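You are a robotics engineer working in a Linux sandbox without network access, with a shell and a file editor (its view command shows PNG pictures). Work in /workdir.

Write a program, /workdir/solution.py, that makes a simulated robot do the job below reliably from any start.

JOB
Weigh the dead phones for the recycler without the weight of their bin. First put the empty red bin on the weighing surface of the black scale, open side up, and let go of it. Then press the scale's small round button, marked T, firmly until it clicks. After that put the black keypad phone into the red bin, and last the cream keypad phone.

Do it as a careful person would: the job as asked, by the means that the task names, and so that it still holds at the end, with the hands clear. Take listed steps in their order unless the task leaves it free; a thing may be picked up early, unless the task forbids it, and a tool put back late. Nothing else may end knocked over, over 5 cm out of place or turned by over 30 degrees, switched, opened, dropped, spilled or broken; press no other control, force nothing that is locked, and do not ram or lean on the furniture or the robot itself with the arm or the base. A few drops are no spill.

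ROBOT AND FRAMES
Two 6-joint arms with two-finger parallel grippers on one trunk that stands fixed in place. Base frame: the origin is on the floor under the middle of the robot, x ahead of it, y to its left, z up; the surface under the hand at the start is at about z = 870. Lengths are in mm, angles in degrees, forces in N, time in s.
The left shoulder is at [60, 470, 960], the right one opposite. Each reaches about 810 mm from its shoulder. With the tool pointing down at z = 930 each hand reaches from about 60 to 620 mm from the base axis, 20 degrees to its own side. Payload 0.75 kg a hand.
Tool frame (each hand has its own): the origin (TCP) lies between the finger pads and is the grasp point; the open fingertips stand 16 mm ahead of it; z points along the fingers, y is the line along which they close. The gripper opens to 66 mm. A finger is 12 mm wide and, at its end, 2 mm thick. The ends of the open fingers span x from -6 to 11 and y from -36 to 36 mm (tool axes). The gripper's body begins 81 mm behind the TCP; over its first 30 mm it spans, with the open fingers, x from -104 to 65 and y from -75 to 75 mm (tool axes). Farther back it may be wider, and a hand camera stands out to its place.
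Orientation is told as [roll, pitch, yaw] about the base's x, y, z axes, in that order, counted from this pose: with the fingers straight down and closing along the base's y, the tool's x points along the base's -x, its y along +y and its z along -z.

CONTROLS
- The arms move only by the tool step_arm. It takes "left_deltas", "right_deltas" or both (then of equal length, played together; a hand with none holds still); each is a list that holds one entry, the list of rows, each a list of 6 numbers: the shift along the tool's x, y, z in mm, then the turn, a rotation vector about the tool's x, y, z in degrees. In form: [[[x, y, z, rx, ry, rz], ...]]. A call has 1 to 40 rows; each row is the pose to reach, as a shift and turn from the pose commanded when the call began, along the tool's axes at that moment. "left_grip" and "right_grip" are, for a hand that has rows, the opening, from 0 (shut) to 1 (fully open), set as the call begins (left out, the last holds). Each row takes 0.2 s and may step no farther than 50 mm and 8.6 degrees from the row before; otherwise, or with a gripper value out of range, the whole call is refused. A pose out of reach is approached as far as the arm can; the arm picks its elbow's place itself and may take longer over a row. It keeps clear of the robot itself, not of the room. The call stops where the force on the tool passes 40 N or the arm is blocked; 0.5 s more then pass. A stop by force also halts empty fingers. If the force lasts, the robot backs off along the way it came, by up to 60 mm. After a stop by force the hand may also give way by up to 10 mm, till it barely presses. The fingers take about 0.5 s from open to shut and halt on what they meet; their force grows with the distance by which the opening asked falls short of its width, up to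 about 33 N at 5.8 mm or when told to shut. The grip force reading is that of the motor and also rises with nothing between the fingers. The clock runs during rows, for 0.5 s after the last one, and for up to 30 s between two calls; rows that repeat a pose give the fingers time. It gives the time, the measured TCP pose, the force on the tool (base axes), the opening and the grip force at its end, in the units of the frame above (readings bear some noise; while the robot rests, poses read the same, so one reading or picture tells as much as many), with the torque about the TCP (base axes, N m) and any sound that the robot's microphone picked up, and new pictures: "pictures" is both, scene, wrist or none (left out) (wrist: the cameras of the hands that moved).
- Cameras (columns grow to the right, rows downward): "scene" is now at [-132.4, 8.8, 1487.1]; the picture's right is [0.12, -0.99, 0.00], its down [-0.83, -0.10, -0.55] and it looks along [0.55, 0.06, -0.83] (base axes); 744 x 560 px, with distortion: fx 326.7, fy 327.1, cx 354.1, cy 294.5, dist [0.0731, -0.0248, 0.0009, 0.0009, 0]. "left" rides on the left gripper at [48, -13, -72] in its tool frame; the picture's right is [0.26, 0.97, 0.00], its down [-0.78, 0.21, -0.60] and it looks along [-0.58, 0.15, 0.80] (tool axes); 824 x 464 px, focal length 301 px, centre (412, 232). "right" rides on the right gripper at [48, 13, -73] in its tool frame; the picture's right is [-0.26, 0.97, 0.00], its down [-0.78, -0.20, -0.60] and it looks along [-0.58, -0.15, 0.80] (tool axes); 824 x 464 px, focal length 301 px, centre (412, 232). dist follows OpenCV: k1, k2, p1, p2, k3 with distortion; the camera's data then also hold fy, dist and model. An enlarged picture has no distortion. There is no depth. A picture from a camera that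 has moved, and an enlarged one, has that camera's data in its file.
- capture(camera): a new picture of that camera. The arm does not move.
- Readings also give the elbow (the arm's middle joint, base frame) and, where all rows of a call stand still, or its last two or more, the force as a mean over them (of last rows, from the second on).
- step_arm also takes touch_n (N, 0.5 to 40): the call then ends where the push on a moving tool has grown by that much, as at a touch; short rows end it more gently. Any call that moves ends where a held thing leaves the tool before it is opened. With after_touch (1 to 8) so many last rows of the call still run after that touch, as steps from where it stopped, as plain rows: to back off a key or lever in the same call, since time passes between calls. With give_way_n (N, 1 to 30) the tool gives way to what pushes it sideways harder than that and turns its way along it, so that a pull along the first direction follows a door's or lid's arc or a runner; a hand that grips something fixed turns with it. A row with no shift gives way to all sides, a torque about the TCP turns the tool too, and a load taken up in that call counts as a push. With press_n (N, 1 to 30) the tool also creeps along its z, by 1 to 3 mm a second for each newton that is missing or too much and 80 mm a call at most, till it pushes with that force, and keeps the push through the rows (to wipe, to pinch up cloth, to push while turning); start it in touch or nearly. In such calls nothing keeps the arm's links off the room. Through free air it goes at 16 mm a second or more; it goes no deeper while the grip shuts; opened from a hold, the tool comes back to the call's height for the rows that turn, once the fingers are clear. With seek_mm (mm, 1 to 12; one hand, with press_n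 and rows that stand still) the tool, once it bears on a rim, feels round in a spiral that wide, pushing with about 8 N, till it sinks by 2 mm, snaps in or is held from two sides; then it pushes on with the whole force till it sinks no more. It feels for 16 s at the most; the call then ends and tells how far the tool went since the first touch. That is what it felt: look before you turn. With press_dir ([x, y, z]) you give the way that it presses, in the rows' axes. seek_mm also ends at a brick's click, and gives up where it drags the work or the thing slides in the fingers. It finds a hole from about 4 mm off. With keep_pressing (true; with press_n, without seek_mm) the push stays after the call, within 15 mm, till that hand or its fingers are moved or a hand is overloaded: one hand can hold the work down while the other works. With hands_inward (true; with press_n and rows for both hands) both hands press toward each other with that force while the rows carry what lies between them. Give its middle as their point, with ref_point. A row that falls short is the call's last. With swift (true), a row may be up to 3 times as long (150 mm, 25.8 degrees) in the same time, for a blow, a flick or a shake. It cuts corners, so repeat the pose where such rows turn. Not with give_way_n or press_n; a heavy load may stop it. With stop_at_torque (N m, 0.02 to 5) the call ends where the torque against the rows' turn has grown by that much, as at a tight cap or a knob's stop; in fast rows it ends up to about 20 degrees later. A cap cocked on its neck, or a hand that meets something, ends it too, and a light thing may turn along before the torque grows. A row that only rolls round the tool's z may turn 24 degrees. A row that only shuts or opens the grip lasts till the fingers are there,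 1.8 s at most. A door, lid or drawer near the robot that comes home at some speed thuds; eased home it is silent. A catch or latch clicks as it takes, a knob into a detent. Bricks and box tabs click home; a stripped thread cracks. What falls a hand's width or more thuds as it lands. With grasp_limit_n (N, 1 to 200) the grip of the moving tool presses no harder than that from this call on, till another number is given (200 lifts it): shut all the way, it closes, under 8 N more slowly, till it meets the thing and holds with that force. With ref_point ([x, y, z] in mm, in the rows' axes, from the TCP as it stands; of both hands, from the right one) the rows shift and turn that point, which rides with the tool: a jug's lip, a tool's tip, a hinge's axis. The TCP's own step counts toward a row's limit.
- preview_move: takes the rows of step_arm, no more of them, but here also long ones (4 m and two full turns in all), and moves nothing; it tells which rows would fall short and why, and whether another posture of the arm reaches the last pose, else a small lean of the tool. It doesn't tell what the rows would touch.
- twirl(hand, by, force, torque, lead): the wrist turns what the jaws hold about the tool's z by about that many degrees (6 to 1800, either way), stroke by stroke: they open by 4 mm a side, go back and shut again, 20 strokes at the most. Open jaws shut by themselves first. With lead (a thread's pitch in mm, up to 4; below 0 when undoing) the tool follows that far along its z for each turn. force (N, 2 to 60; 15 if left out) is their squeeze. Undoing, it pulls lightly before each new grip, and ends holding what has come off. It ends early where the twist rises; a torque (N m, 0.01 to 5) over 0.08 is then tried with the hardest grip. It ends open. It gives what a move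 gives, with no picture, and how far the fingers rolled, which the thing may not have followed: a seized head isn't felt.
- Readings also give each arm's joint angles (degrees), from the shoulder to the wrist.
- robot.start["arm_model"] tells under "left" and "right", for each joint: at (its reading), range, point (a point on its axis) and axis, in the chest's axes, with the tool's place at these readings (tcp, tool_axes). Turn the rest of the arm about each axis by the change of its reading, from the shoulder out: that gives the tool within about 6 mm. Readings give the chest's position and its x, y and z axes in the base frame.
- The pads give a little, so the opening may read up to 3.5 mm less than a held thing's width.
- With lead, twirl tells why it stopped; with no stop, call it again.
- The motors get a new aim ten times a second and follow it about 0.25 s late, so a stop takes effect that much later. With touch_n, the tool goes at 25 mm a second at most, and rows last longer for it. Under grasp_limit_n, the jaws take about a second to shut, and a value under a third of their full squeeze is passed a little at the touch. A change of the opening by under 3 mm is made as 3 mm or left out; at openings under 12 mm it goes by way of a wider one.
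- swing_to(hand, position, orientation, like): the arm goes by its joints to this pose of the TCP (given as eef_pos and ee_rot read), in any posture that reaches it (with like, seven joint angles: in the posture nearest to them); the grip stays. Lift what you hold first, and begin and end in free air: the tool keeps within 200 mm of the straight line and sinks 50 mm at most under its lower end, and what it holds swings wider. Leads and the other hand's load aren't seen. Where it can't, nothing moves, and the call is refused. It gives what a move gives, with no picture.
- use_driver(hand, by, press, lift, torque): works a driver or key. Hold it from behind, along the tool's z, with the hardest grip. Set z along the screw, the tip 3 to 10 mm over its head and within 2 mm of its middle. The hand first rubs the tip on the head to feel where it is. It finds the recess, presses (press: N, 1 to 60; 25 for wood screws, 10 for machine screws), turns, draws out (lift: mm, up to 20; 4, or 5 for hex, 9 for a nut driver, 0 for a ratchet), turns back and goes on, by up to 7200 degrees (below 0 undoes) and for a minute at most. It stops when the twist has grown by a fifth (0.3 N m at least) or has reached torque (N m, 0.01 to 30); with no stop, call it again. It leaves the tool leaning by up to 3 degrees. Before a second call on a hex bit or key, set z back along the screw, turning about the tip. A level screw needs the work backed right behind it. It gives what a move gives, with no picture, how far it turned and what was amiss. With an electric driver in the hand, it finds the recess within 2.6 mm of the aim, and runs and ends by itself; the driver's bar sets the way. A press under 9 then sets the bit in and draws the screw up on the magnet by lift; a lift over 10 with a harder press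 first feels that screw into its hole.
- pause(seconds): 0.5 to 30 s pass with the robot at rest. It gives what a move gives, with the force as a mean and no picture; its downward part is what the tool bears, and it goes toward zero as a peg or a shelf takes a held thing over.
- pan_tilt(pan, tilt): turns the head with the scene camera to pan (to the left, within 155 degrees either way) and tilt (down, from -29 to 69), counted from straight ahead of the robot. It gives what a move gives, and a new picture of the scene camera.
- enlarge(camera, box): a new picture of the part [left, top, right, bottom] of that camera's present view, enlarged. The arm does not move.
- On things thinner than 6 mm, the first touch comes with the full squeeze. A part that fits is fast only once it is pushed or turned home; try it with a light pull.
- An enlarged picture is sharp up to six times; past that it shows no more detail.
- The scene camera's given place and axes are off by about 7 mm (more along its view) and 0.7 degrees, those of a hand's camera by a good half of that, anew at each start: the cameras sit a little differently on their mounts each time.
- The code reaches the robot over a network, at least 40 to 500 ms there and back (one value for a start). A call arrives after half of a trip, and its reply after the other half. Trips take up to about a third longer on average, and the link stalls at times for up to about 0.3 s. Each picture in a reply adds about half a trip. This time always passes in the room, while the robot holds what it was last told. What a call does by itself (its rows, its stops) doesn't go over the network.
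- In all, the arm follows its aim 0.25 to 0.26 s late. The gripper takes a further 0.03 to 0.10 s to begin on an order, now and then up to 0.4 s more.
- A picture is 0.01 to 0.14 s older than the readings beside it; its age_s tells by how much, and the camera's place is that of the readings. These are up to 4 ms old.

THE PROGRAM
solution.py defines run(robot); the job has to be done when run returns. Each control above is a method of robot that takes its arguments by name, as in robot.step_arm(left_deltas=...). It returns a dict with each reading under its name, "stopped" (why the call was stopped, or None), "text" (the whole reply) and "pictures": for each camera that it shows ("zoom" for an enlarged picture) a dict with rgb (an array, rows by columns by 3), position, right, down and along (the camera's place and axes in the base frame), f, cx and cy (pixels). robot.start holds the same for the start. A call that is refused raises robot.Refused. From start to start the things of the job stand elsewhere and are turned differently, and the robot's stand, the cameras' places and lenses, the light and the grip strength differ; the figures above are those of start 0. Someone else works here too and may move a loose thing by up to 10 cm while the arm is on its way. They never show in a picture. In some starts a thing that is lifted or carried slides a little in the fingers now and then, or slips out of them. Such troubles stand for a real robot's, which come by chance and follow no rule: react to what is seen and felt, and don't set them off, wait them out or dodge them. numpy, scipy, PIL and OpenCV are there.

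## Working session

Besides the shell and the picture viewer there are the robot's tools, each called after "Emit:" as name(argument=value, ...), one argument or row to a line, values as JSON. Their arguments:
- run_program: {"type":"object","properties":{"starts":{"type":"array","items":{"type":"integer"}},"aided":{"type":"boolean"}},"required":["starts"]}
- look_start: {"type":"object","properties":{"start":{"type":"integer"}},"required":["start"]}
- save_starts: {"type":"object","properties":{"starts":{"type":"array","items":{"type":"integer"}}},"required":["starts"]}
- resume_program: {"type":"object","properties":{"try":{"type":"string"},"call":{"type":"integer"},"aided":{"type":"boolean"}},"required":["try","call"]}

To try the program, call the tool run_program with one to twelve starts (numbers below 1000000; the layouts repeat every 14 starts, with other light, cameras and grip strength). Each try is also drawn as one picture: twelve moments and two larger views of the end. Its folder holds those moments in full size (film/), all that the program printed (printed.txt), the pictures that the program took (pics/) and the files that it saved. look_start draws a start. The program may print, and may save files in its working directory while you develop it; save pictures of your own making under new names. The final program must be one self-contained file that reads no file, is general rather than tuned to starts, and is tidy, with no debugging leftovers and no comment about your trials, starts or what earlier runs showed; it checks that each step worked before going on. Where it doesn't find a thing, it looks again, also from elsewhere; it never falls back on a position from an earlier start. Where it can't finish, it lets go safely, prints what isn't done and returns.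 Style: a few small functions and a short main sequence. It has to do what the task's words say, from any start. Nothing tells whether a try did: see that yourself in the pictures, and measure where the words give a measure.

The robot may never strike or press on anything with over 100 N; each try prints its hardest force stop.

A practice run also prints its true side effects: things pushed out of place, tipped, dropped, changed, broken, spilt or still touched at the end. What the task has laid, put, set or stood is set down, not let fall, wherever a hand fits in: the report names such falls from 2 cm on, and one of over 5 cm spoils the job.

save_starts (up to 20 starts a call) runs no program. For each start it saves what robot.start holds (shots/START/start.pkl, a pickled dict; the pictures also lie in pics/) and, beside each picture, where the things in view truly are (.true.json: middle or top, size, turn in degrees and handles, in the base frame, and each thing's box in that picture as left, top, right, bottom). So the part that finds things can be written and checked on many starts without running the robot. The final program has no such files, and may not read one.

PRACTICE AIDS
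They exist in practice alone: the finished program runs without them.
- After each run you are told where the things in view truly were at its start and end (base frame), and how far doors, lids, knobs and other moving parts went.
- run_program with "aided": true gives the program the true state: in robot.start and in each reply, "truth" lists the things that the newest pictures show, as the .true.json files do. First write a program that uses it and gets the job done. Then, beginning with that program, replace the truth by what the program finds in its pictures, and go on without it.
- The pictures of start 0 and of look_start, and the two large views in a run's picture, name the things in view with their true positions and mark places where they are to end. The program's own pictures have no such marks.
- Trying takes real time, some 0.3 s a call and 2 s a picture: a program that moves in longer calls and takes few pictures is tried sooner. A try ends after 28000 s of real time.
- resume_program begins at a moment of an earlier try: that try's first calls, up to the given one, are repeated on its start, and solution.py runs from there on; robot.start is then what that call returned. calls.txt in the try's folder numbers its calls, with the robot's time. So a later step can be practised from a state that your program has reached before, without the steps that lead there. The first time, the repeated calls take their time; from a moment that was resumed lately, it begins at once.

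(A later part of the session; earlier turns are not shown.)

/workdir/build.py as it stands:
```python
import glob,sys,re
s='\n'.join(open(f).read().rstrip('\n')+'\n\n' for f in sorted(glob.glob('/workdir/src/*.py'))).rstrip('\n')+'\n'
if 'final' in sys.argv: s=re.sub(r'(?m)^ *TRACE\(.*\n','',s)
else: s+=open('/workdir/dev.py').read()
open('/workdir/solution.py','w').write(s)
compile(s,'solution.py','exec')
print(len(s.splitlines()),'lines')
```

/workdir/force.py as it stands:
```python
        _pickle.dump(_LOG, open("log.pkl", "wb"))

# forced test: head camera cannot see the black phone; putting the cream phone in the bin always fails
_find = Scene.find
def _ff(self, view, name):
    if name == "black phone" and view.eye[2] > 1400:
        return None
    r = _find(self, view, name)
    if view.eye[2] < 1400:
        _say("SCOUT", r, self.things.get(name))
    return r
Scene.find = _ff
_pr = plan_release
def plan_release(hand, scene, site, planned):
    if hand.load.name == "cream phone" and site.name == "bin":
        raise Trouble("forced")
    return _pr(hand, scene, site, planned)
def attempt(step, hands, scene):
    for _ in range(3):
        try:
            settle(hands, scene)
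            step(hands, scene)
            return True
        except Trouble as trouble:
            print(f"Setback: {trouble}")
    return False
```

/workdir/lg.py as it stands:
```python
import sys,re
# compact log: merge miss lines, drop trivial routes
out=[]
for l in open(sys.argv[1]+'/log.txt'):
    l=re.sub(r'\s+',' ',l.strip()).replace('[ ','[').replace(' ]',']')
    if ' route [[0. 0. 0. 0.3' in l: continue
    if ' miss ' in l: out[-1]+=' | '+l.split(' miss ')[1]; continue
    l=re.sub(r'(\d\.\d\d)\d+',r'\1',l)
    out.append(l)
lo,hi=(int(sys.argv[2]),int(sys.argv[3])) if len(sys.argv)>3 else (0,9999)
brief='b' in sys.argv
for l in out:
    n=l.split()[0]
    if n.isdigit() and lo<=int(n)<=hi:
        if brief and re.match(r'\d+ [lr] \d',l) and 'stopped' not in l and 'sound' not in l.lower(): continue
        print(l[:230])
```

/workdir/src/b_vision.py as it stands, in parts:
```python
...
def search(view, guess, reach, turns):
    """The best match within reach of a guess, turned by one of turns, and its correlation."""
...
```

```bash
cd /workdir && sed -i 's/def _ff(self, view, name):/def _ff(self, view, name, *a):/; s/r = _find(self, view, name)/r = _find(self, view, name, *a)/; s/    if view.eye\[2\] < 1400:/    if view.eye[2] < 1400 and r is not None:/' force.py && python build.py && cat force.py >> solution.py && python -c "import solution" && grep -h withdraw runs/016_*/log.txt; python lg.py runs/016_start39 21 30 | cut -c1-160
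```

```text
1240 lines
23 withdraw [-7.2  1. ] 6.583828315556952
24 withdraw [0. 0.] 0.00747013240808882
21 sight left bin moved [-1.1 0.1 0.3 -0.4 -0. 0.1] score 0.74 fit 0.99 prior [6.1 -2.4 -8.5] [-2.7 5. 4.8]
22 l 2 t 44.2 [515.9, 111.5, 992.2] F [17.6, -17.2, 2.5] o 44.0 | [0.1 -0.3 0.1] [0.1 -0. 0.1]
23 l 10 t 46.9 [515.3, 110.3, 945.6] F [1.7, -2.0, 5.4] o 44.0 | [-0.4 -1.6 5.6] [-0.6 -0.4 -0.1]
24 l 3 t 48.4 [515.3, 110.1, 945.5] F [0.0, -0.8, 6.1] o 2.5
24 withdraw [0. 0.] 0.00
25 l 2 t 49.6 [515.4, 110.0, 950.4] F [-1.7, 3.0, -8.1] o 2.5 | [0.1 -0. 1.9] [-0. 0.2 0.3]
26 l 5 t 51.3 [513.7, 108.8, 963.8] F [1.3, -1.3, -10.9] o 2.5 | [-1.8 -1.3 -2.7] [-0.2 0.6 -0.2]
28 l 10 t 54.3 [512.0, 108.1, 1020.4] F [2.2, -1.0, -9.8] o 2.5 | [-1.8 -0.8 -5.] [-0.2 0.7 -0.2]
28 release [-6.4 34.1 -19.8 -5.6 6.4] 0.55
28 route [[-46.8 -0.1 29.7 0.1 2.5 69.7 57.3 0.3]] 0.04 [0. 0.]
29 l 40 t 64.1 [448.4, 61.7, 1060.8] F [0.8, 0.2, -7.9] o 2.5
30 l 40 t 72.8 [436.7, 4.6, 1030.1] F [-4.2, 5.9, -3.1] o 2.5
```

Emit:
run_program(
  starts=[39],
)

```text
start 39: the program ran to its end; ended at 465 s after 209 calls; force stops 0; side effects: none; picture: runs/017_start39/film.png
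truly, at the start (base frame, mm): scrap bin middle [530.0, 199.0, 915.0], turned 180.0 degrees; parts scale pan top [503.0, -4.0, 888.0], turned -92.0 degrees; parts scale tare button middle [397.0, -55.0, 889.0], slid to -0.0 (shut 0.0, open 2.0); black keypad phone middle [520.0, -164.0, 877.0], turned -141.0 degrees; cream keypad phone middle [390.0, -240.0, 876.0], turned 33.0 degrees; rubber stamp middle [317.0, -217.0, 909.0], turned 90.0 degrees; parts scale middle [485.0, -3.0, 879.0], turned -92.0 degrees
truly, at the end (base frame, mm): scrap bin middle [505.0, -7.0, 933.0], turned 85.0 degrees; parts scale tare button middle [397.0, -55.0, 889.0], slid to -0.0 (shut 0.0, open 2.0); black keypad phone middle [514.0, -25.0, 899.0], turned 141.0 degrees; cream keypad phone middle [395.0, -234.0, 876.0], turned 29.0 degrees; rubber stamp middle [317.0, -217.0, 909.0], turned 90.0 degrees
truly, parts that move: parts scale tare button slides from 0 (shut) to 2 (open) mm: -0 at the start, -0 to 2 on the way, -0 at the end; top left parts cabinet drawer slides from 0 (shut) to 125 (open) mm: 0 at the start, 0 to 0 on the way, 0 at the end; middle left parts cabinet drawer slides from 0 (shut) to 125 (open) mm: 0 at the start, 0 to 0 on the way, 0 at the end; top second parts cabinet drawer slides from 0 (shut) to 125 (open) mm: 0 at the start, 0 to 0 on the way, 0 at the end; middle second parts cabinet drawer slides from 0 (shut) to 125 (open) mm: 0 at the start, 0 to 0 on the way, 0 at the end; bottom left parts cabinet drawer slides from 0 (shut) to 125 (open) mm: 0 at the start, 0 to 0 on the way, 0 at the end; bottom second parts cabinet drawer slides from 0 (shut) to 125 (open) mm: 0 at the start, 0 to 0 on the way, 0 at the end; top third parts cabinet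 drawer slides from 0 (shut) to 125 (open) mm: 0 at the start, 0 to 0 on the way, 0 at the end
Setback: forced
Setback: the right arm was stopped: stopped in row 9 (right hand): the held thing left the tool; the commanded pose is now the measured one
Setback: forced
Not done: put the cream phone in the bin; leave the bin on the scale with the hands clear
```

```bash
cd /workdir && python lg.py runs/017_start39 95 999 b | grep -v route | grep -v 'find black phone True 310' | cut -c1-150 | grep -v SURVEY; python lg.py runs/017_start39 0 999 | grep -A4 withdraw | cut -c1-140
```

```text
102 SCOUT 5.64 Thing(name='black phone', place=array([526. , -180.8, 870.]), yaw=np.float64(127.34), face_up=True)
102 PLAN black phone right 47 hold [-2.9 0. 3.1 -0. -23.3 -0.] grasp [527.8 -183.1 873.1 127.4 -23.3 -0.] bin [10.8 -15. 13. 53.8 3.4 -0.]
107 confirm black phone [-5.1 -0.4 0.] 0.72
107 sight right black phone moved [-5.5 0.1 4. 0.4 1.8 -1.1] score 0.74 fit 0.96 prior [4.1 -16. -1.6] [-1.3 -1.5 -0.2]
110 sight right black phone moved [2.9 -0.1 -4.1 0.2 -0.6 0.5] score 0.68 fit 1.00 prior [4.7 -13.5 -7.2] [-0.5 0.4 -0.6]
112 sight right black phone moved [1. -0.8 -1.3 0.1 -0.2 0.2] score 0.64 fit 0.98 prior [5.3 -15.7 -3.1] [-0.6 -0.3 -0.8]
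115 withdraw [-4.1 -11.6] 9.53
118 load right black phone moved [-1.8 -0.1 0.3 -0.1 -0.2 0.6] score 0.49 fit 0.74 prior [5. -16.9 -1.8] [-0.7 -0.6 -0.9]
121 load right black phone moved [-0.1 0.1 -4.1 0.8 3.3 0.2] score 0.53 fit 0.84 prior [5. -16.9 -1.8] [-0.7 -0.6 -0.9]
121 sight right bin moved [-3.3 -4.1 -1.2 -0.9 0.7 -0.5] score 0.62 fit 0.87 prior [5. -16.9 -1.8] [-0.7 -0.6 -0.9]
121 release [11.2 -17.2 55.6 6.4 2.6] 26.89
123 load right black phone moved [-0. -0. -0. 0. -0. 0.] score 0.51 fit 0.84 prior [7.4 -15.1 -1.5] [-0.2 -1.4 -0.]
123 sight right bin moved [3.2 2.9 -0.8 -0.1 0.3 1.2] score 0.71 fit 0.92 prior [7.4 -15.1 -1.5] [-0.2 -1.4 -0.]
129 sight right bin moved [-2.6 -3.3 2.7 0.3 -0. -0.] score 0.76 fit 0.93 prior [3.6 -15.1 -0.3] [-1.5 -1.5 0.1]
129 in bin black phone 1224 4184 1224
132 PLAN cream phone right 18 hold [-5.3 0. 2.9 0. -21.1 -0.] grasp [392.3 -260.3 872.9 122.9 -21.1 -0.] bin [12.3 -12.4 17.5 53.9 0.6 -0.]
137 confirm cream phone [0.1 0.2 0.] 0.63
137 sight right cream phone moved [-2.4 -12.1 -3.9 -1.1 1.1 -1.2] score 0.83 fit 0.98 prior [6.1 -11.8 -3.] [-1.5 -1.5 -0.3]
140 sight right cream phone moved [-0.2 -0.8 1.1 -0.3 0.6 0.4] score 0.78 fit 0.95 prior [-0.3 -16.3 -0.4] [-1.2 0.1 0.9]
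142 sight right cream phone moved [-0.7 0.2 0.1 -0.2 -0. 0.4] score 0.76 fit 0.89 prior [-1. -17.5 -1.6] [-0.5 0. 1.2]
145 withdraw [1.6 -0.6] 3.62
148 load right cream phone moved [-0.4 -0.1 -0.3 -0.4 -0.1 -0.1] score 0.71 fit 0.77 prior [-1.5 -16.9 -1.7] [-0.3 -0.3 1.3]
151 load right cream phone moved [-0.3 0. 0.2 -0. 0.1 0.] score 0.46 fit 0.84 prior [-1.5 -16.9 -1.7] [-0.3 -0.3 1.3]
151 sight right bin moved [-12.9 -2.1 0.5 1.3 2.2 0.2] score 0.71 fit 0.87 prior [-1.5 -16.9 -1.7] [-0.3 -0.3 1.3]
151 release [-149. -210. 125.7 -0. 0.] 3.37
153 load right cream phone moved [0.2 0. -0.2 0.1 -0.1 0.1] score 0.56 fit 0.77 prior [4.6 -14.3 -3.2] [-0.7 -2.5 0.]
160 PLAN cream phone right 22 hold [-3.4 0. 3.1 0. -23.5 0.] grasp [396.3 -252.6 873.1 124.2 -23.5 0.] bin [14.3 3.8 22.3 59.3 -5.3 0.]
165 confirm cream phone [0.1 0.2 0.] 0.78
165 sight right cream phone moved [-3.6 -11.8 -4.2 -0.9 1.2 -1.7] score 0.83 fit 0.98 prior [4.6 -14.3 -3.2] [-0.7 -2.5 0.]
168 sight right cream phone moved [-0.6 0.5 0.9 -0.2 0.4 0.3] score 0.78 fit 0.95 prior [-1.2 -17.7 -0.3] [-0.6 -0.4 0.9]
170 sight right cream phone moved [-0.7 0.1 0.7 -0.2 -0. -0.] score 0.76 fit 0.88 prior [-1.1 -17.5 -1.2] [-0. -0.4 1.1]
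173 withdraw [0. 0.] 1.86
176 load right cream phone moved [-0.5 -0.2 -0.2 -0.3 -0.2 -0.2] score 0.71 fit 0.86 prior [-1.4 -16.9 -1.8] [-0.1 -0.4 1.3]
177 r 18 t 384.1 [398.7, -238.7, 962.7] F [0.2, -0.4, -0.7] o 0.0 stopped in row 9 (right hand): the held thing left the tool; the commanded pose is n
181 PLAN cream phone right 23 hold [-4. 0. 3.2 0. -25. 0.] grasp [397.1 -256.7 873.2 117.8 -25. 0.] bin [14.7 4.7 22.6 59.3 -4.2 0.]
186 confirm cream phone [0.1 0.1 0.] 0.78
186 sight right cream phone moved [1.9 -0.5 -0.5 -0.3 -0.9 0.1] score 0.82 fit 0.98 prior [-1.4 -16.9 -1.8] [-0.1 -0.4 1.3]
189 sight right cream phone moved [-0.2 0. 1.3 -0.2 0.7 0.1] score 0.80 fit 0.95 prior [-1.7 -16.9 -0.] [-0.8 -0.9 1.6]
191 sight right cream phone moved [-0.9 -0.1 0.2 -0.2 -0. 0.1] score 0.75 fit 0.88 prior [-1.5 -17.5 -1.3] [-0.1 -0.6 1.8]
194 withdraw [0. -0.] 1.02
197 load right cream phone moved [-0.5 -0. 0.2 -0.5 -0.2 -0.3] score 0.73 fit 0.85 prior [-2.1 -16.8 -1.6] [-0.1 -0.7 2.]
200 load right cream phone moved [-0.2 -0. 0.1 -0. 0. -0.2] score 0.45 fit 0.84 prior [-2.1 -16.8 -1.6] [-0.1 -0.7 2.]
200 sight right bin moved [-12.5 -1.6 0.7 1.8 1.6 -0.] score 0.71 fit 0.87 prior [-2.1 -16.8 -1.6] [-0.1 -0.7 2.]
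200 release [-150.3 -210. 120.5 -0. 0.] 1.77
202 load right cream phone moved [0.2 0. -0.2 0.1 -0.1 0.2] score 0.54 fit 0.81 prior [4.7 -15.2 -3.] [-0.3 -2.4 0.2]
24 withdraw [0. -0.] 0.00
25 l 2 t 48.7 [516.3, 110.1, 950.8] F [-3.9, 4.0, -8.1] o 2.5 | [0.9 -0.8 4.3] [-0.1 0. 0.4]
26 l 5 t 50.4 [516.1, 110.0, 964.2] F [1.9, -2.2, -10.2] o 2.5 | [-0.3 -0.1 -2.7] [-0.1 0.3 0.2]
28 l 10 t 53.4 [514.5, 110.8, 1023.5] F [1.1, 0.7, -9.4] o 2.5 | [-1.7 0.9 -1.8] [0. 0.3 0.4]
28 release [-6.4 34.1 -19.8 -5.6 6.4] 0.44
--
115 withdraw [-4.1 -11.6] 9.53
116 r 4 t 242.9 [519.4, -178.0, 890.8] F [29.7, 13.6, 3.1] o 46.1 | [-0.7 1.6 -2.8] [-0.1 0.1 0.2]
117 r 5 t 244.6 [518.2, -179.2, 900.5] F [-9.7, -4.2, -8.2] o 46.1 | [-1.4 -1.3 -6.3] [-0.5 0.8 -0.]
118 load right black phone moved [-1.8 -0.1 0.3 -0.1 -0.2 0.6] score 0.49 fit 0.74 prior [5. -16.9 -1.8] [-0.7 -0.6 -0.9]
119 r 19 t 249.7 [515.1, -182.3, 1014.6] F [7.6, 4.3, -4.5] o 46.1 | [-0.6 -1.4 -8.4] [-0.6 1.1 -0.1]
--
145 withdraw [1.6 -0.6] 3.62
146 r 2 t 308.6 [395.6, -244.0, 893.6] F [-10.2, -3.7, -6.1] o 35.0 | [-0.1 0.4 0.5] [-0.2 0.1 0.3]
147 r 5 t 310.4 [394.5, -244.4, 908.6] F [-2.8, -0.2, -11.0] o 35.0 | [-1.3 -0.5 -1.] [-0.2 0.5 0.2]
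148 load right cream phone moved [-0.4 -0.1 -0.3 -0.4 -0.1 -0.1] score 0.71 fit 0.77 prior [-1.5 -16.9 -1.7] [-0.3 -0.3 1.3]
149 r 18 t 315.4 [394.6, -246.0, 1020.5] F [-2.1, 0.8, -10.1] o 35.0 | [0. -1.7 -2.7] [-0.2 0.2 -0.1]
--
173 withdraw [0. 0.] 1.86
174 r 2 t 378.8 [398.4, -237.8, 893.5] F [-3.3, -0.4, -10.6] o 35.0 | [-0.6 -0.5 -0.5] [-0.2 0.2 -0.4]
175 r 5 t 380.4 [398.8, -238.0, 909.7] F [-2.9, 0.0, -10.6] o 35.0 | [0.4 -0.3 0.2] [-0.2 0.1 -0.]
176 load right cream phone moved [-0.5 -0.2 -0.2 -0.3 -0.2 -0.2] score 0.71 fit 0.86 prior [-1.4 -16.9 -1.8] [-0.1 -0.4 1.3]
177 r 18 t 384.1 [398.7, -238.7, 962.7] F [0.2, -0.4, -0.7] o 0.0 stopped in row 9 (right hand): the held thing left the tool; the commanded
--
194 withdraw [0. -0.] 1.02
195 r 2 t 425.0 [401.2, -246.7, 892.0] F [-3.7, 0.4, -11.0] o 35.0 | [-0.2 -2.9 -2.2] [-0.5 0.6 -0.3]
196 r 5 t 426.7 [401.4, -249.6, 904.5] F [-1.5, -0.2, -10.4] o 35.0 | [0.1 -3.1 -3.5] [-0.6 0.5 -0.4]
197 load right cream phone moved [-0.5 -0. 0.2 -0.5 -0.2 -0.3] score 0.73 fit 0.85 prior [-2.1 -16.8 -1.6] [-0.1 -0.7 2.]
198 r 18 t 431.7 [403.0, -253.5, 1020.1] F [-1.3, 0.8, -11.3] o 35.0 | [1.4 -4.1 -2.8] [-0.6 0.6 -0.3]
```

```bash
cd /workdir && python build.py && rm -rf runs/015_*/pics runs/016_*/pics && df -h /workdir | tail -1
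```

```text
1240 lines
/dev/vda        252G  2.3G   79G   3% /
```

Emit:
run_program(
  starts=[98,99,100,101,102,103,104],
)

```text
start 98: the program ran to its end; ended at 370 s after 153 calls; force stops 0; side effects: none; picture: runs/018_start98/film.png
truly, at the start (base frame, mm): scrap bin middle [340.0, 244.0, 915.0], turned -154.0 degrees; parts scale pan top [473.0, 34.0, 888.0], turned -83.0 degrees; parts scale tare button middle [376.0, -33.0, 889.0], slid to -0.0 (shut 0.0, open 2.0); black keypad phone middle [653.0, -164.0, 877.0], turned -173.0 degrees; cream keypad phone middle [446.0, -137.0, 876.0], turned 48.0 degrees; rubber stamp middle [322.0, -205.0, 909.0], turned 99.0 degrees; parts scale middle [455.0, 32.0, 879.0], turned -83.0 degrees; top second parts cabinet drawer middle [716.0, 142.0, 1104.0], slid to 0.0 (shut 0.0, open 125.0)
truly, at the end (base frame, mm): scrap bin middle [482.0, 39.0, 933.0], turned -84.0 degrees; parts scale pan top [473.0, 34.0, 888.0], turned -83.0 degrees; parts scale tare button middle [376.0, -33.0, 889.0], slid to -0.0 (shut 0.0, open 2.0); black keypad phone middle [480.0, 63.0, 899.0], turned -164.0 degrees; cream keypad phone middle [496.0, 37.0, 912.0], turned -28.0 degrees; rubber stamp middle [322.0, -205.0, 909.0], turned 99.0 degrees
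truly, parts that move: parts scale tare button slides from 0 (shut) to 2 (open) mm: -0 at the start, -0 to 2 on the way, -0 at the end; top second parts cabinet drawer slides from 0 (shut) to 125 (open) mm: 0 at the start, 0 to 0 on the way, 0 at the end; top left parts cabinet drawer slides from 0 (shut) to 125 (open) mm: 0 at the start, 0 to 0 on the way, 0 at the end; middle left parts cabinet drawer slides from 0 (shut) to 125 (open) mm: 0 at the start, 0 to 0 on the way, 0 at the end; middle second parts cabinet drawer slides from 0 (shut) to 125 (open) mm: 0 at the start, 0 to 0 on the way, 0 at the end; bottom left parts cabinet drawer slides from 0 (shut) to 125 (open) mm: 0 at the start, 0 to 0 on the way, 0 at the end; top stock chest drawer slides from 0 (shut) to 445 (open) mm: 0 at the start, 0 to 0 on the way, 0 at the end; top third parts cabinet drawer slides from 0 (shut) to 125 (open) mm: 0 at the start, 0 to 0 on the way, 0 at the end
Setback: the bin is not where it was expected

start 99: the program ran to its end; ended at 237 s after 112 calls; force stops 0; side effects: none; picture: runs/018_start99/film.png
truly, at the start (base frame, mm): scrap bin middle [509.0, 242.0, 915.0], turned 177.0 degrees; parts scale pan top [482.0, 49.0, 888.0], turned -87.0 degrees; parts scale tare button middle [381.0, -10.0, 889.0], slid to -0.0 (shut 0.0, open 2.0); black keypad phone middle [617.0, -202.0, 877.0], turned 114.0 degrees; cream keypad phone middle [493.0, -150.0, 876.0], turned -54.0 degrees; rubber stamp middle [314.0, -179.0, 909.0], turned 95.0 degrees; parts scale middle [464.0, 48.0, 879.0], turned -87.0 degrees; top left parts cabinet drawer middle [713.0, 192.0, 1104.0], slid to 0.0 (shut 0.0, open 125.0); top second parts cabinet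 drawer middle [717.0, 95.0, 1104.0], slid to 0.0 (shut 0.0, open 125.0); middle left parts cabinet drawer middle [713.0, 192.0, 1007.0], slid to 0.0 (shut 0.0, open 125.0); middle second parts cabinet drawer middle [717.0, 95.0, 1007.0], slid to 0.0 (shut 0.0, open 125.0)
truly, at the end (base frame, mm): scrap bin middle [485.0, 49.0, 933.0], turned 92.0 degrees; parts scale tare button middle [381.0, -10.0, 889.0], slid to -0.0 (shut 0.0, open 2.0); black keypad phone middle [497.0, 53.0, 899.0], turned 151.0 degrees; cream keypad phone middle [484.0, 65.0, 912.0], turned -38.0 degrees; rubber stamp middle [314.0, -179.0, 909.0], turned 95.0 degrees
truly, parts that move: parts scale tare button slides from 0 (shut) to 2 (open) mm: -0 at the start, -0 to 2 on the way, -0 at the end; top left parts cabinet drawer slides from 0 (shut) to 125 (open) mm: 0 at the start, 0 to 0 on the way, 0 at the end; top second parts cabinet drawer slides from 0 (shut) to 125 (open) mm: 0 at the start, 0 to 0 on the way, 0 at the end; middle left parts cabinet drawer slides from 0 (shut) to 125 (open) mm: 0 at the start, 0 to 0 on the way, 0 at the end; middle second parts cabinet drawer slides from 0 (shut) to 125 (open) mm: 0 at the start, 0 to 0 on the way, 0 at the end; top right parts cabinet drawer slides from 0 (shut) to 125 (open) mm: 0 at the start, 0 to 0 on the way, 0 at the end; top third parts cabinet drawer slides from 0 (shut) to 125 (open) mm: 0 at the start, 0 to 0 on the way, 0 at the end; bottom left parts cabinet drawer slides from 0 (shut) to 125 (open) mm: 0 at the start, 0 to 0 on the way, 0 at the end

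start 100: the program ran to its end; ended at 257 s after 114 calls; force stops 0; side effects: none; picture: runs/018_start100/film.png
truly, at the start (base frame, mm): scrap bin middle [432.0, 202.0, 915.0], turned -36.0 degrees; parts scale pan top [456.0, -31.0, 888.0], turned -88.0 degrees; parts scale tare button middle [354.0, -90.0, 889.0], slid to -0.0 (shut 0.0, open 2.0); black keypad phone middle [559.0, -184.0, 877.0], turned 34.0 degrees; cream keypad phone middle [401.0, -240.0, 876.0], turned 29.0 degrees; rubber stamp middle [287.0, -258.0, 909.0], turned 94.0 degrees; parts scale middle [438.0, -31.0, 879.0], turned -88.0 degrees
truly, at the end (base frame, mm): scrap bin middle [460.0, -34.0, 933.0], turned -86.0 degrees; parts scale tare button middle [354.0, -90.0, 889.0], slid to -0.0 (shut 0.0, open 2.0); black keypad phone middle [465.0, -61.0, 899.0], turned -50.0 degrees; cream keypad phone middle [459.0, -67.0, 912.0], turned 4.0 degrees; rubber stamp middle [287.0, -258.0, 909.0], turned 94.0 degrees
truly, parts that move: parts scale tare button slides from 0 (shut) to 2 (open) mm: -0 at the start, -0 to 2 on the way, -0 at the end; top left parts cabinet drawer slides from 0 (shut) to 125 (open) mm: 0 at the start, 0 to 0 on the way, 0 at the end; middle left parts cabinet drawer slides from 0 (shut) to 125 (open) mm: 0 at the start, 0 to 0 on the way, 0 at the end; top second parts cabinet drawer slides from 0 (shut) to 125 (open) mm: 0 at the start, 0 to 0 on the way, 0 at the end; bottom left parts cabinet drawer slides from 0 (shut) to 125 (open) mm: 0 at the start, 0 to 0 on the way, 0 at the end; middle second parts cabinet drawer slides from 0 (shut) to 125 (open) mm: 0 at the start, 0 to 0 on the way, 0 at the end; top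 stock chest drawer slides from 0 (shut) to 445 (open) mm: 0 at the start, 0 to 0 on the way, 0 at the end; bottom second parts cabinet drawer slides from 0 (shut) to 125 (open) mm: 0 at the start, 0 to 0 on the way, 0 at the end

start 101: the program ran to its end; ended at 375 s after 153 calls; force stops 0; side effects: none; picture: runs/018_start101/film.png
truly, at the start (base frame, mm): scrap bin middle [365.0, 271.0, 915.0], turned -6.0 degrees; parts scale pan top [475.0, 71.0, 888.0], turned -90.0 degrees; parts scale tare button middle [371.0, 17.0, 889.0], slid to -0.0 (shut 0.0, open 2.0); black keypad phone middle [494.0, -125.0, 877.0], turned 21.0 degrees; cream keypad phone middle [267.0, -34.0, 876.0], turned 10.0 degrees; rubber stamp middle [296.0, -148.0, 909.0], turned 92.0 degrees; parts scale middle [457.0, 71.0, 879.0], turned -90.0 degrees; top left parts cabinet drawer middle [713.0, 203.0, 1104.0], slid to 0.0 (shut 0.0, open 125.0); top second parts cabinet drawer middle [712.0, 106.0, 1104.0], slid to 0.0 (shut 0.0, open 125.0); top right parts cabinet drawer middle [712.0, -88.0, 1104.0], slid to 0.0 (shut 0.0, open 125.0); top third parts cabinet drawer middle [712.0, 9.0, 1104.0], slid to 0.0 (shut 0.0, open 125.0); middle left parts cabinet drawer middle [713.0, 203.0, 1007.0], slid to 0.0 (shut 0.0, open 125.0); middle second parts cabinet drawer middle [712.0, 106.0, 1007.0], slid to 0.0 (shut 0.0, open 125.0)
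truly, at the end (base frame, mm): scrap bin middle [476.0, 66.0, 933.0], turned -90.0 degrees; parts scale pan top [475.0, 71.0, 888.0], turned -90.0 degrees; parts scale tare button middle [371.0, 17.0, 889.0], slid to -0.0 (shut 0.0, open 2.0); black keypad phone middle [479.0, 72.0, 899.0], turned -91.0 degrees; cream keypad phone middle [475.0, 78.0, 912.0], turned -1.0 degrees; rubber stamp middle [296.0, -148.0, 909.0], turned 92.0 degrees
truly, parts that move: parts scale tare button slides from 0 (shut) to 2 (open) mm: -0 at the start, -0 to 2 on the way, -0 at the end; top left parts cabinet drawer slides from 0 (shut) to 125 (open) mm: 0 at the start, 0 to 0 on the way, 0 at the end; top second parts cabinet drawer slides from 0 (shut) to 125 (open) mm: 0 at the start, 0 to 0 on the way, 0 at the end; top right parts cabinet drawer slides from 0 (shut) to 125 (open) mm: 0 at the start, 0 to 0 on the way, 0 at the end; top third parts cabinet drawer slides from 0 (shut) to 125 (open) mm: 0 at the start, 0 to 0 on the way, 0 at the end; middle left parts cabinet drawer slides from 0 (shut) to 125 (open) mm: 0 at the start, 0 to 0 on the way, 0 at the end; middle second parts cabinet drawer slides from 0 (shut) to 125 (open) mm: 0 at the start, 0 to 0 on the way, 0 at the end; bottom left parts cabinet drawer slides from 0 (shut) to 125 (open) mm: 0 at the start, 0 to 0 on the way, 0 at the end
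Setback: the black phone is not where it was expected

start 102: the program ran to its end; ended at 346 s after 150 calls; force stops 0; side effects: none; picture: runs/018_start102/film.png
truly, at the start (base frame, mm): scrap bin middle [502.0, 250.0, 915.0], turned -153.0 degrees; parts scale pan top [479.0, 38.0, 888.0], turned -89.0 degrees; parts scale tare button middle [375.0, -18.0, 889.0], slid to -0.0 (shut 0.0, open 2.0); black keypad phone middle [554.0, -133.0, 877.0], turned -108.0 degrees; cream keypad phone middle [346.0, -90.0, 876.0], turned 91.0 degrees; parts scale middle [461.0, 38.0, 879.0], turned -89.0 degrees; rubber stamp middle [303.0, -183.0, 909.0], turned 93.0 degrees
truly, at the end (base frame, mm): scrap bin middle [486.0, 42.0, 933.0], turned -89.0 degrees; parts scale pan top [479.0, 38.0, 888.0], turned -89.0 degrees; parts scale tare button middle [375.0, -18.0, 889.0], slid to -0.0 (shut 0.0, open 2.0); black keypad phone middle [487.0, 71.0, 899.0], turned -89.0 degrees; cream keypad phone middle [485.0, 57.0, 912.0], turned 92.0 degrees; rubber stamp middle [303.0, -183.0, 909.0], turned 93.0 degrees
truly, parts that move: parts scale tare button slides from 0 (shut) to 2 (open) mm: -0 at the start, -0 to 2 on the way, -0 at the end; top left parts cabinet drawer slides from 0 (shut) to 125 (open) mm: 0 at the start, 0 to 0 on the way, 0 at the end; middle left parts cabinet drawer slides from 0 (shut) to 125 (open) mm: 0 at the start, 0 to 0 on the way, 0 at the end; top second parts cabinet drawer slides from 0 (shut) to 125 (open) mm: 0 at the start, 0 to 0 on the way, 0 at the end; middle second parts cabinet drawer slides from 0 (shut) to 125 (open) mm: 0 at the start, 0 to 0 on the way, 0 at the end; bottom left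 parts cabinet drawer slides from 0 (shut) to 125 (open) mm: 0 at the start, 0 to 0 on the way, 0 at the end; top third parts cabinet drawer slides from 0 (shut) to 125 (open) mm: 0 at the start, 0 to 0 on the way, 0 at the end; bottom second parts cabinet drawer slides from 0 (shut) to 125 (open) mm: 0 at the start, 0 to 0 on the way, 0 at the end
Setback: the black phone is not where it was expected

start 103: the program ran to its end; ended at 323 s after 136 calls; force stops 0; side effects: none; picture: runs/018_start103/film.png
truly, at the start (base frame, mm): scrap bin middle [327.0, 296.0, 915.0], turned -82.0 degrees; parts scale pan top [463.0, 105.0, 888.0], turned -85.0 degrees; parts scale tare button middle [364.0, 41.0, 889.0], slid to -0.0 (shut 0.0, open 2.0); black keypad phone middle [532.0, -162.0, 877.0], turned -64.0 degrees; cream keypad phone middle [280.0, -24.0, 876.0], turned 33.0 degrees; parts scale middle [445.0, 104.0, 879.0], turned -85.0 degrees; top left parts cabinet drawer middle [687.0, 257.0, 1104.0], slid to 0.0 (shut 0.0, open 125.0); top second parts cabinet drawer middle [696.0, 161.0, 1104.0], slid to 0.0 (shut 0.0, open 125.0); middle left parts cabinet drawer middle [687.0, 257.0, 1007.0], slid to 0.0 (shut 0.0, open 125.0); rubber stamp middle [306.0, -130.0, 909.0], turned 97.0 degrees; middle second parts cabinet drawer middle [696.0, 161.0, 1007.0], slid to 0.0 (shut 0.0, open 125.0); top third parts cabinet drawer middle [705.0, 64.0, 1104.0], slid to 0.0 (shut 0.0, open 125.0); top stock chest drawer middle [456.0, 90.0, 744.0], slid to 0.0 (shut 0.0, open 445.0); middle third parts cabinet drawer middle [705.0, 64.0, 1007.0], slid to 0.0 (shut 0.0, open 125.0)
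truly, at the end (base frame, mm): scrap bin middle [466.0, 105.0, 933.0], turned -84.0 degrees; parts scale pan top [463.0, 105.0, 888.0], turned -85.0 degrees; parts scale tare button middle [364.0, 41.0, 889.0], slid to -0.0 (shut 0.0, open 2.0); black keypad phone middle [465.0, 104.0, 899.0], turned -57.0 degrees; cream keypad phone middle [461.0, 118.0, 912.0], turned 73.0 degrees; rubber stamp middle [306.0, -130.0, 909.0], turned 97.0 degrees; parts scale middle [445.0, 104.0, 879.0], turned -85.0 degrees
truly, parts that move: parts scale tare button slides from 0 (shut) to 2 (open) mm: -0 at the start, -0 to 2 on the way, -0 at the end; top left parts cabinet drawer slides from 0 (shut) to 125 (open) mm: 0 at the start, 0 to 0 on the way, 0 at the end; top second parts cabinet drawer slides from 0 (shut) to 125 (open) mm: 0 at the start, 0 to 0 on the way, 0 at the end; middle left parts cabinet drawer slides from 0 (shut) to 125 (open) mm: 0 at the start, 0 to 0 on the way, 0 at the end; middle second parts cabinet drawer slides from 0 (shut) to 125 (open) mm: 0 at the start, 0 to 0 on the way, 0 at the end; top third parts cabinet drawer slides from 0 (shut) to 125 (open) mm: 0 at the start, 0 to 0 on the way, 0 at the end; top stock chest drawer slides from 0 (shut) to 445 (open) mm: 0 at the start, 0 to 0 on the way, 0 at the end; middle third parts cabinet drawer slides from 0 (shut) to 125 (open) mm: 0 at the start, 0 to 0 on the way, 0 at the end

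start 104: the program ran to its end; ended at 292 s after 147 calls; force stops 0; side effects: none; picture: runs/018_start104/film.png
truly, at the start (base frame, mm): scrap bin middle [382.0, 206.0, 915.0], turned -32.0 degrees; parts scale pan top [439.0, -11.0, 888.0], turned -86.0 degrees; parts scale tare button middle [340.0, -73.0, 889.0], slid to -0.0 (shut 0.0, open 2.0); black keypad phone middle [576.0, -200.0, 877.0], turned -175.0 degrees; cream keypad phone middle [429.0, -200.0, 876.0], turned 108.0 degrees; rubber stamp middle [278.0, -243.0, 909.0], turned 96.0 degrees; parts scale middle [421.0, -12.0, 879.0], turned -86.0 degrees; top second parts cabinet drawer middle [712.0, 88.0, 1104.0], slid to 0.0 (shut 0.0, open 125.0); top left parts cabinet drawer middle [705.0, 184.0, 1104.0], slid to 0.0 (shut 0.0, open 125.0)
truly, at the end (base frame, mm): scrap bin middle [446.0, -12.0, 933.0], turned -85.0 degrees; parts scale tare button middle [340.0, -73.0, 889.0], slid to -0.0 (shut 0.0, open 2.0); black keypad phone middle [452.0, -14.0, 899.0], turned 174.0 degrees; cream keypad phone middle [452.0, -29.0, 912.0], turned 110.0 degrees; rubber stamp middle [278.0, -243.0, 909.0], turned 96.0 degrees
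truly, parts that move: parts scale tare button slides from 0 (shut) to 2 (open) mm: -0 at the start, -0 to 2 on the way, -0 at the end; top second parts cabinet drawer slides from 0 (shut) to 125 (open) mm: 0 at the start, 0 to 0 on the way, 0 at the end; top left parts cabinet drawer slides from 0 (shut) to 125 (open) mm: 0 at the start, 0 to 0 on the way, 0 at the end; middle left parts cabinet drawer slides from 0 (shut) to 125 (open) mm: 0 at the start, 0 to 0 on the way, 0 at the end; middle second parts cabinet drawer slides from 0 (shut) to 125 (open) mm: 0 at the start, 0 to 0 on the way, 0 at the end; bottom left parts cabinet drawer slides from 0 (shut) to 125 (open) mm: 0 at the start, 0 to 0 on the way, 0 at the end; top stock chest drawer slides from 0 (shut) to 445 (open) mm: 0 at the start, 0 to 0 on the way, 0 at the end; bottom second parts cabinet drawer slides from 0 (shut) to 125 (open) mm: 0 at the start, 0 to 0 on the way, 0 at the end
Setback: the right arm was stopped: stopped in row 9 (right hand): the held thing left the tool; the commanded pose is now the measured one
Setback: the cream phone is not where it was expected
```

```bash
cd /workdir && cat > weak.py <<'E'
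import sys,re,glob
# only the noteworthy lines of runs' logs
for d in sys.argv[1:]:
    print('==',d[5:])
    for l in open(d+'/log.txt'):
        l=re.sub(r'(\d\.\d\d)\d+',r'\1',re.sub(r'\s+',' ',l.strip()).replace('[ ','[').replace(' ]',']')); w=l.split()
        if len(w)<2: continue
        show=False
        if w[1] in('sight','load'):
            s,f=map(float,re.search(r'score (\S+) fit (\S+)',l).groups()); m=[abs(float(v)) for v in re.search(r'moved \[(.*?)\]',l).group(1).split()]
            show=s<(0.48 if w[1]=='sight' else 0.4) or f<0.68 or (w[1]=='load' and max(m)>6); l=l.split(' prior')[0]
        elif w[1]=='PLAN': show=float(re.search(r'(\d+) hold',l).group(1))>60
        elif w[1] in('release','withdraw'): show=float(w[-1])>(60 if w[1]=='release' else 25)
        elif w[1]=='find': show=float(w[-1])<0.55
        elif w[1]=='relay' or 'stopped' in l or 'thud' in l: show=True
        if show: print(l[:150])
E
python weak.py runs/018_*
```

```text
== 018_start100
== 018_start101
60 sight right black phone moved [-0. 0.1 0. 0. 0. 0.] score 0.08 fit 0.00
64 find black phone True 20 [475.7 -125.8 870.] 111 0.0
64 relay 319.07 110.50 14.59
64 PLAN black phone right 111 hold [-28.5 0. 7.2 180. 43.5 7.3] grasp [576.1 -130.6 877.2 -93.5 43.5 7.3] counter [-200. 155.9 0.1 59.1 0.1 0.]
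114 load left black phone moved [-5.9 0.4 -6.4 0.2 0.9 -0.4] score 0.45 fit 0.80
== 018_start102
50 relay 111.89 79.04 16.77
50 PLAN black phone right 79 hold [-6.7 0. 6.1 180. -43.6 4.6] grasp [553.2 -134.4 876.1 1.6 -43.6 4.6] counter [-200. 149.7 3.9 -128.2 4.2 0.]
86 sight left black phone moved [0. 1.3 0.2 -0.2 0. 0.1] score 0.26 fit 0.02
90 find black phone True 20 [350.7 219.7 870.] -126 0.25
== 018_start103
50 relay 100.14 33.61 3.29
69 load right black phone moved [-0.2 0.1 -0.5 0.6 1.7 0.9] score 0.38 fit 0.95
95 sight left bin moved [1.5 3.1 0.8 1.4 -0.1 0.1] score 0.46 fit 1.00
== 018_start104
99 r 19 t 200.6 [423.9, -201.7, 950.9] F [-4.2, -3.4, -3.0] o 0.0 stopped in row 9 (right hand): the held thing left the tool; the commanded pose is n
113 sight right cream phone moved [-0.2 -0. -0. -0. -0. 0.] score 0.40 fit 0.00
117 find cream phone True 20 [374.1 -178.3 870.] -154 0.12
== 018_start98
16 sight left bin moved [-0. 0. 0. -0. 0. 0.] score 0.61 fit 0.00
64 relay 131.84 64.89 15.44
64 PLAN black phone right 65 hold [-9.3 0. 4.7 180. 45. 1.] grasp [646.2 -177.3 874.7 -104.2 45. 1.] counter [-200. 136.5 0. 39.2 -0. 0.]
80 load right black phone moved [9.9 7.5 -0.9 6.1 0.5 0.1] score 0.64 fit 1.00
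== 018_start99
52 PLAN black phone right 69 hold [-0.6 0. 5.2 0. -34.9 3.4] grasp [625.9 -195.6 875.2 23.1 -34.9 3.4] bin [11.1 3.4 19. 58.6 1.4 0.]
```

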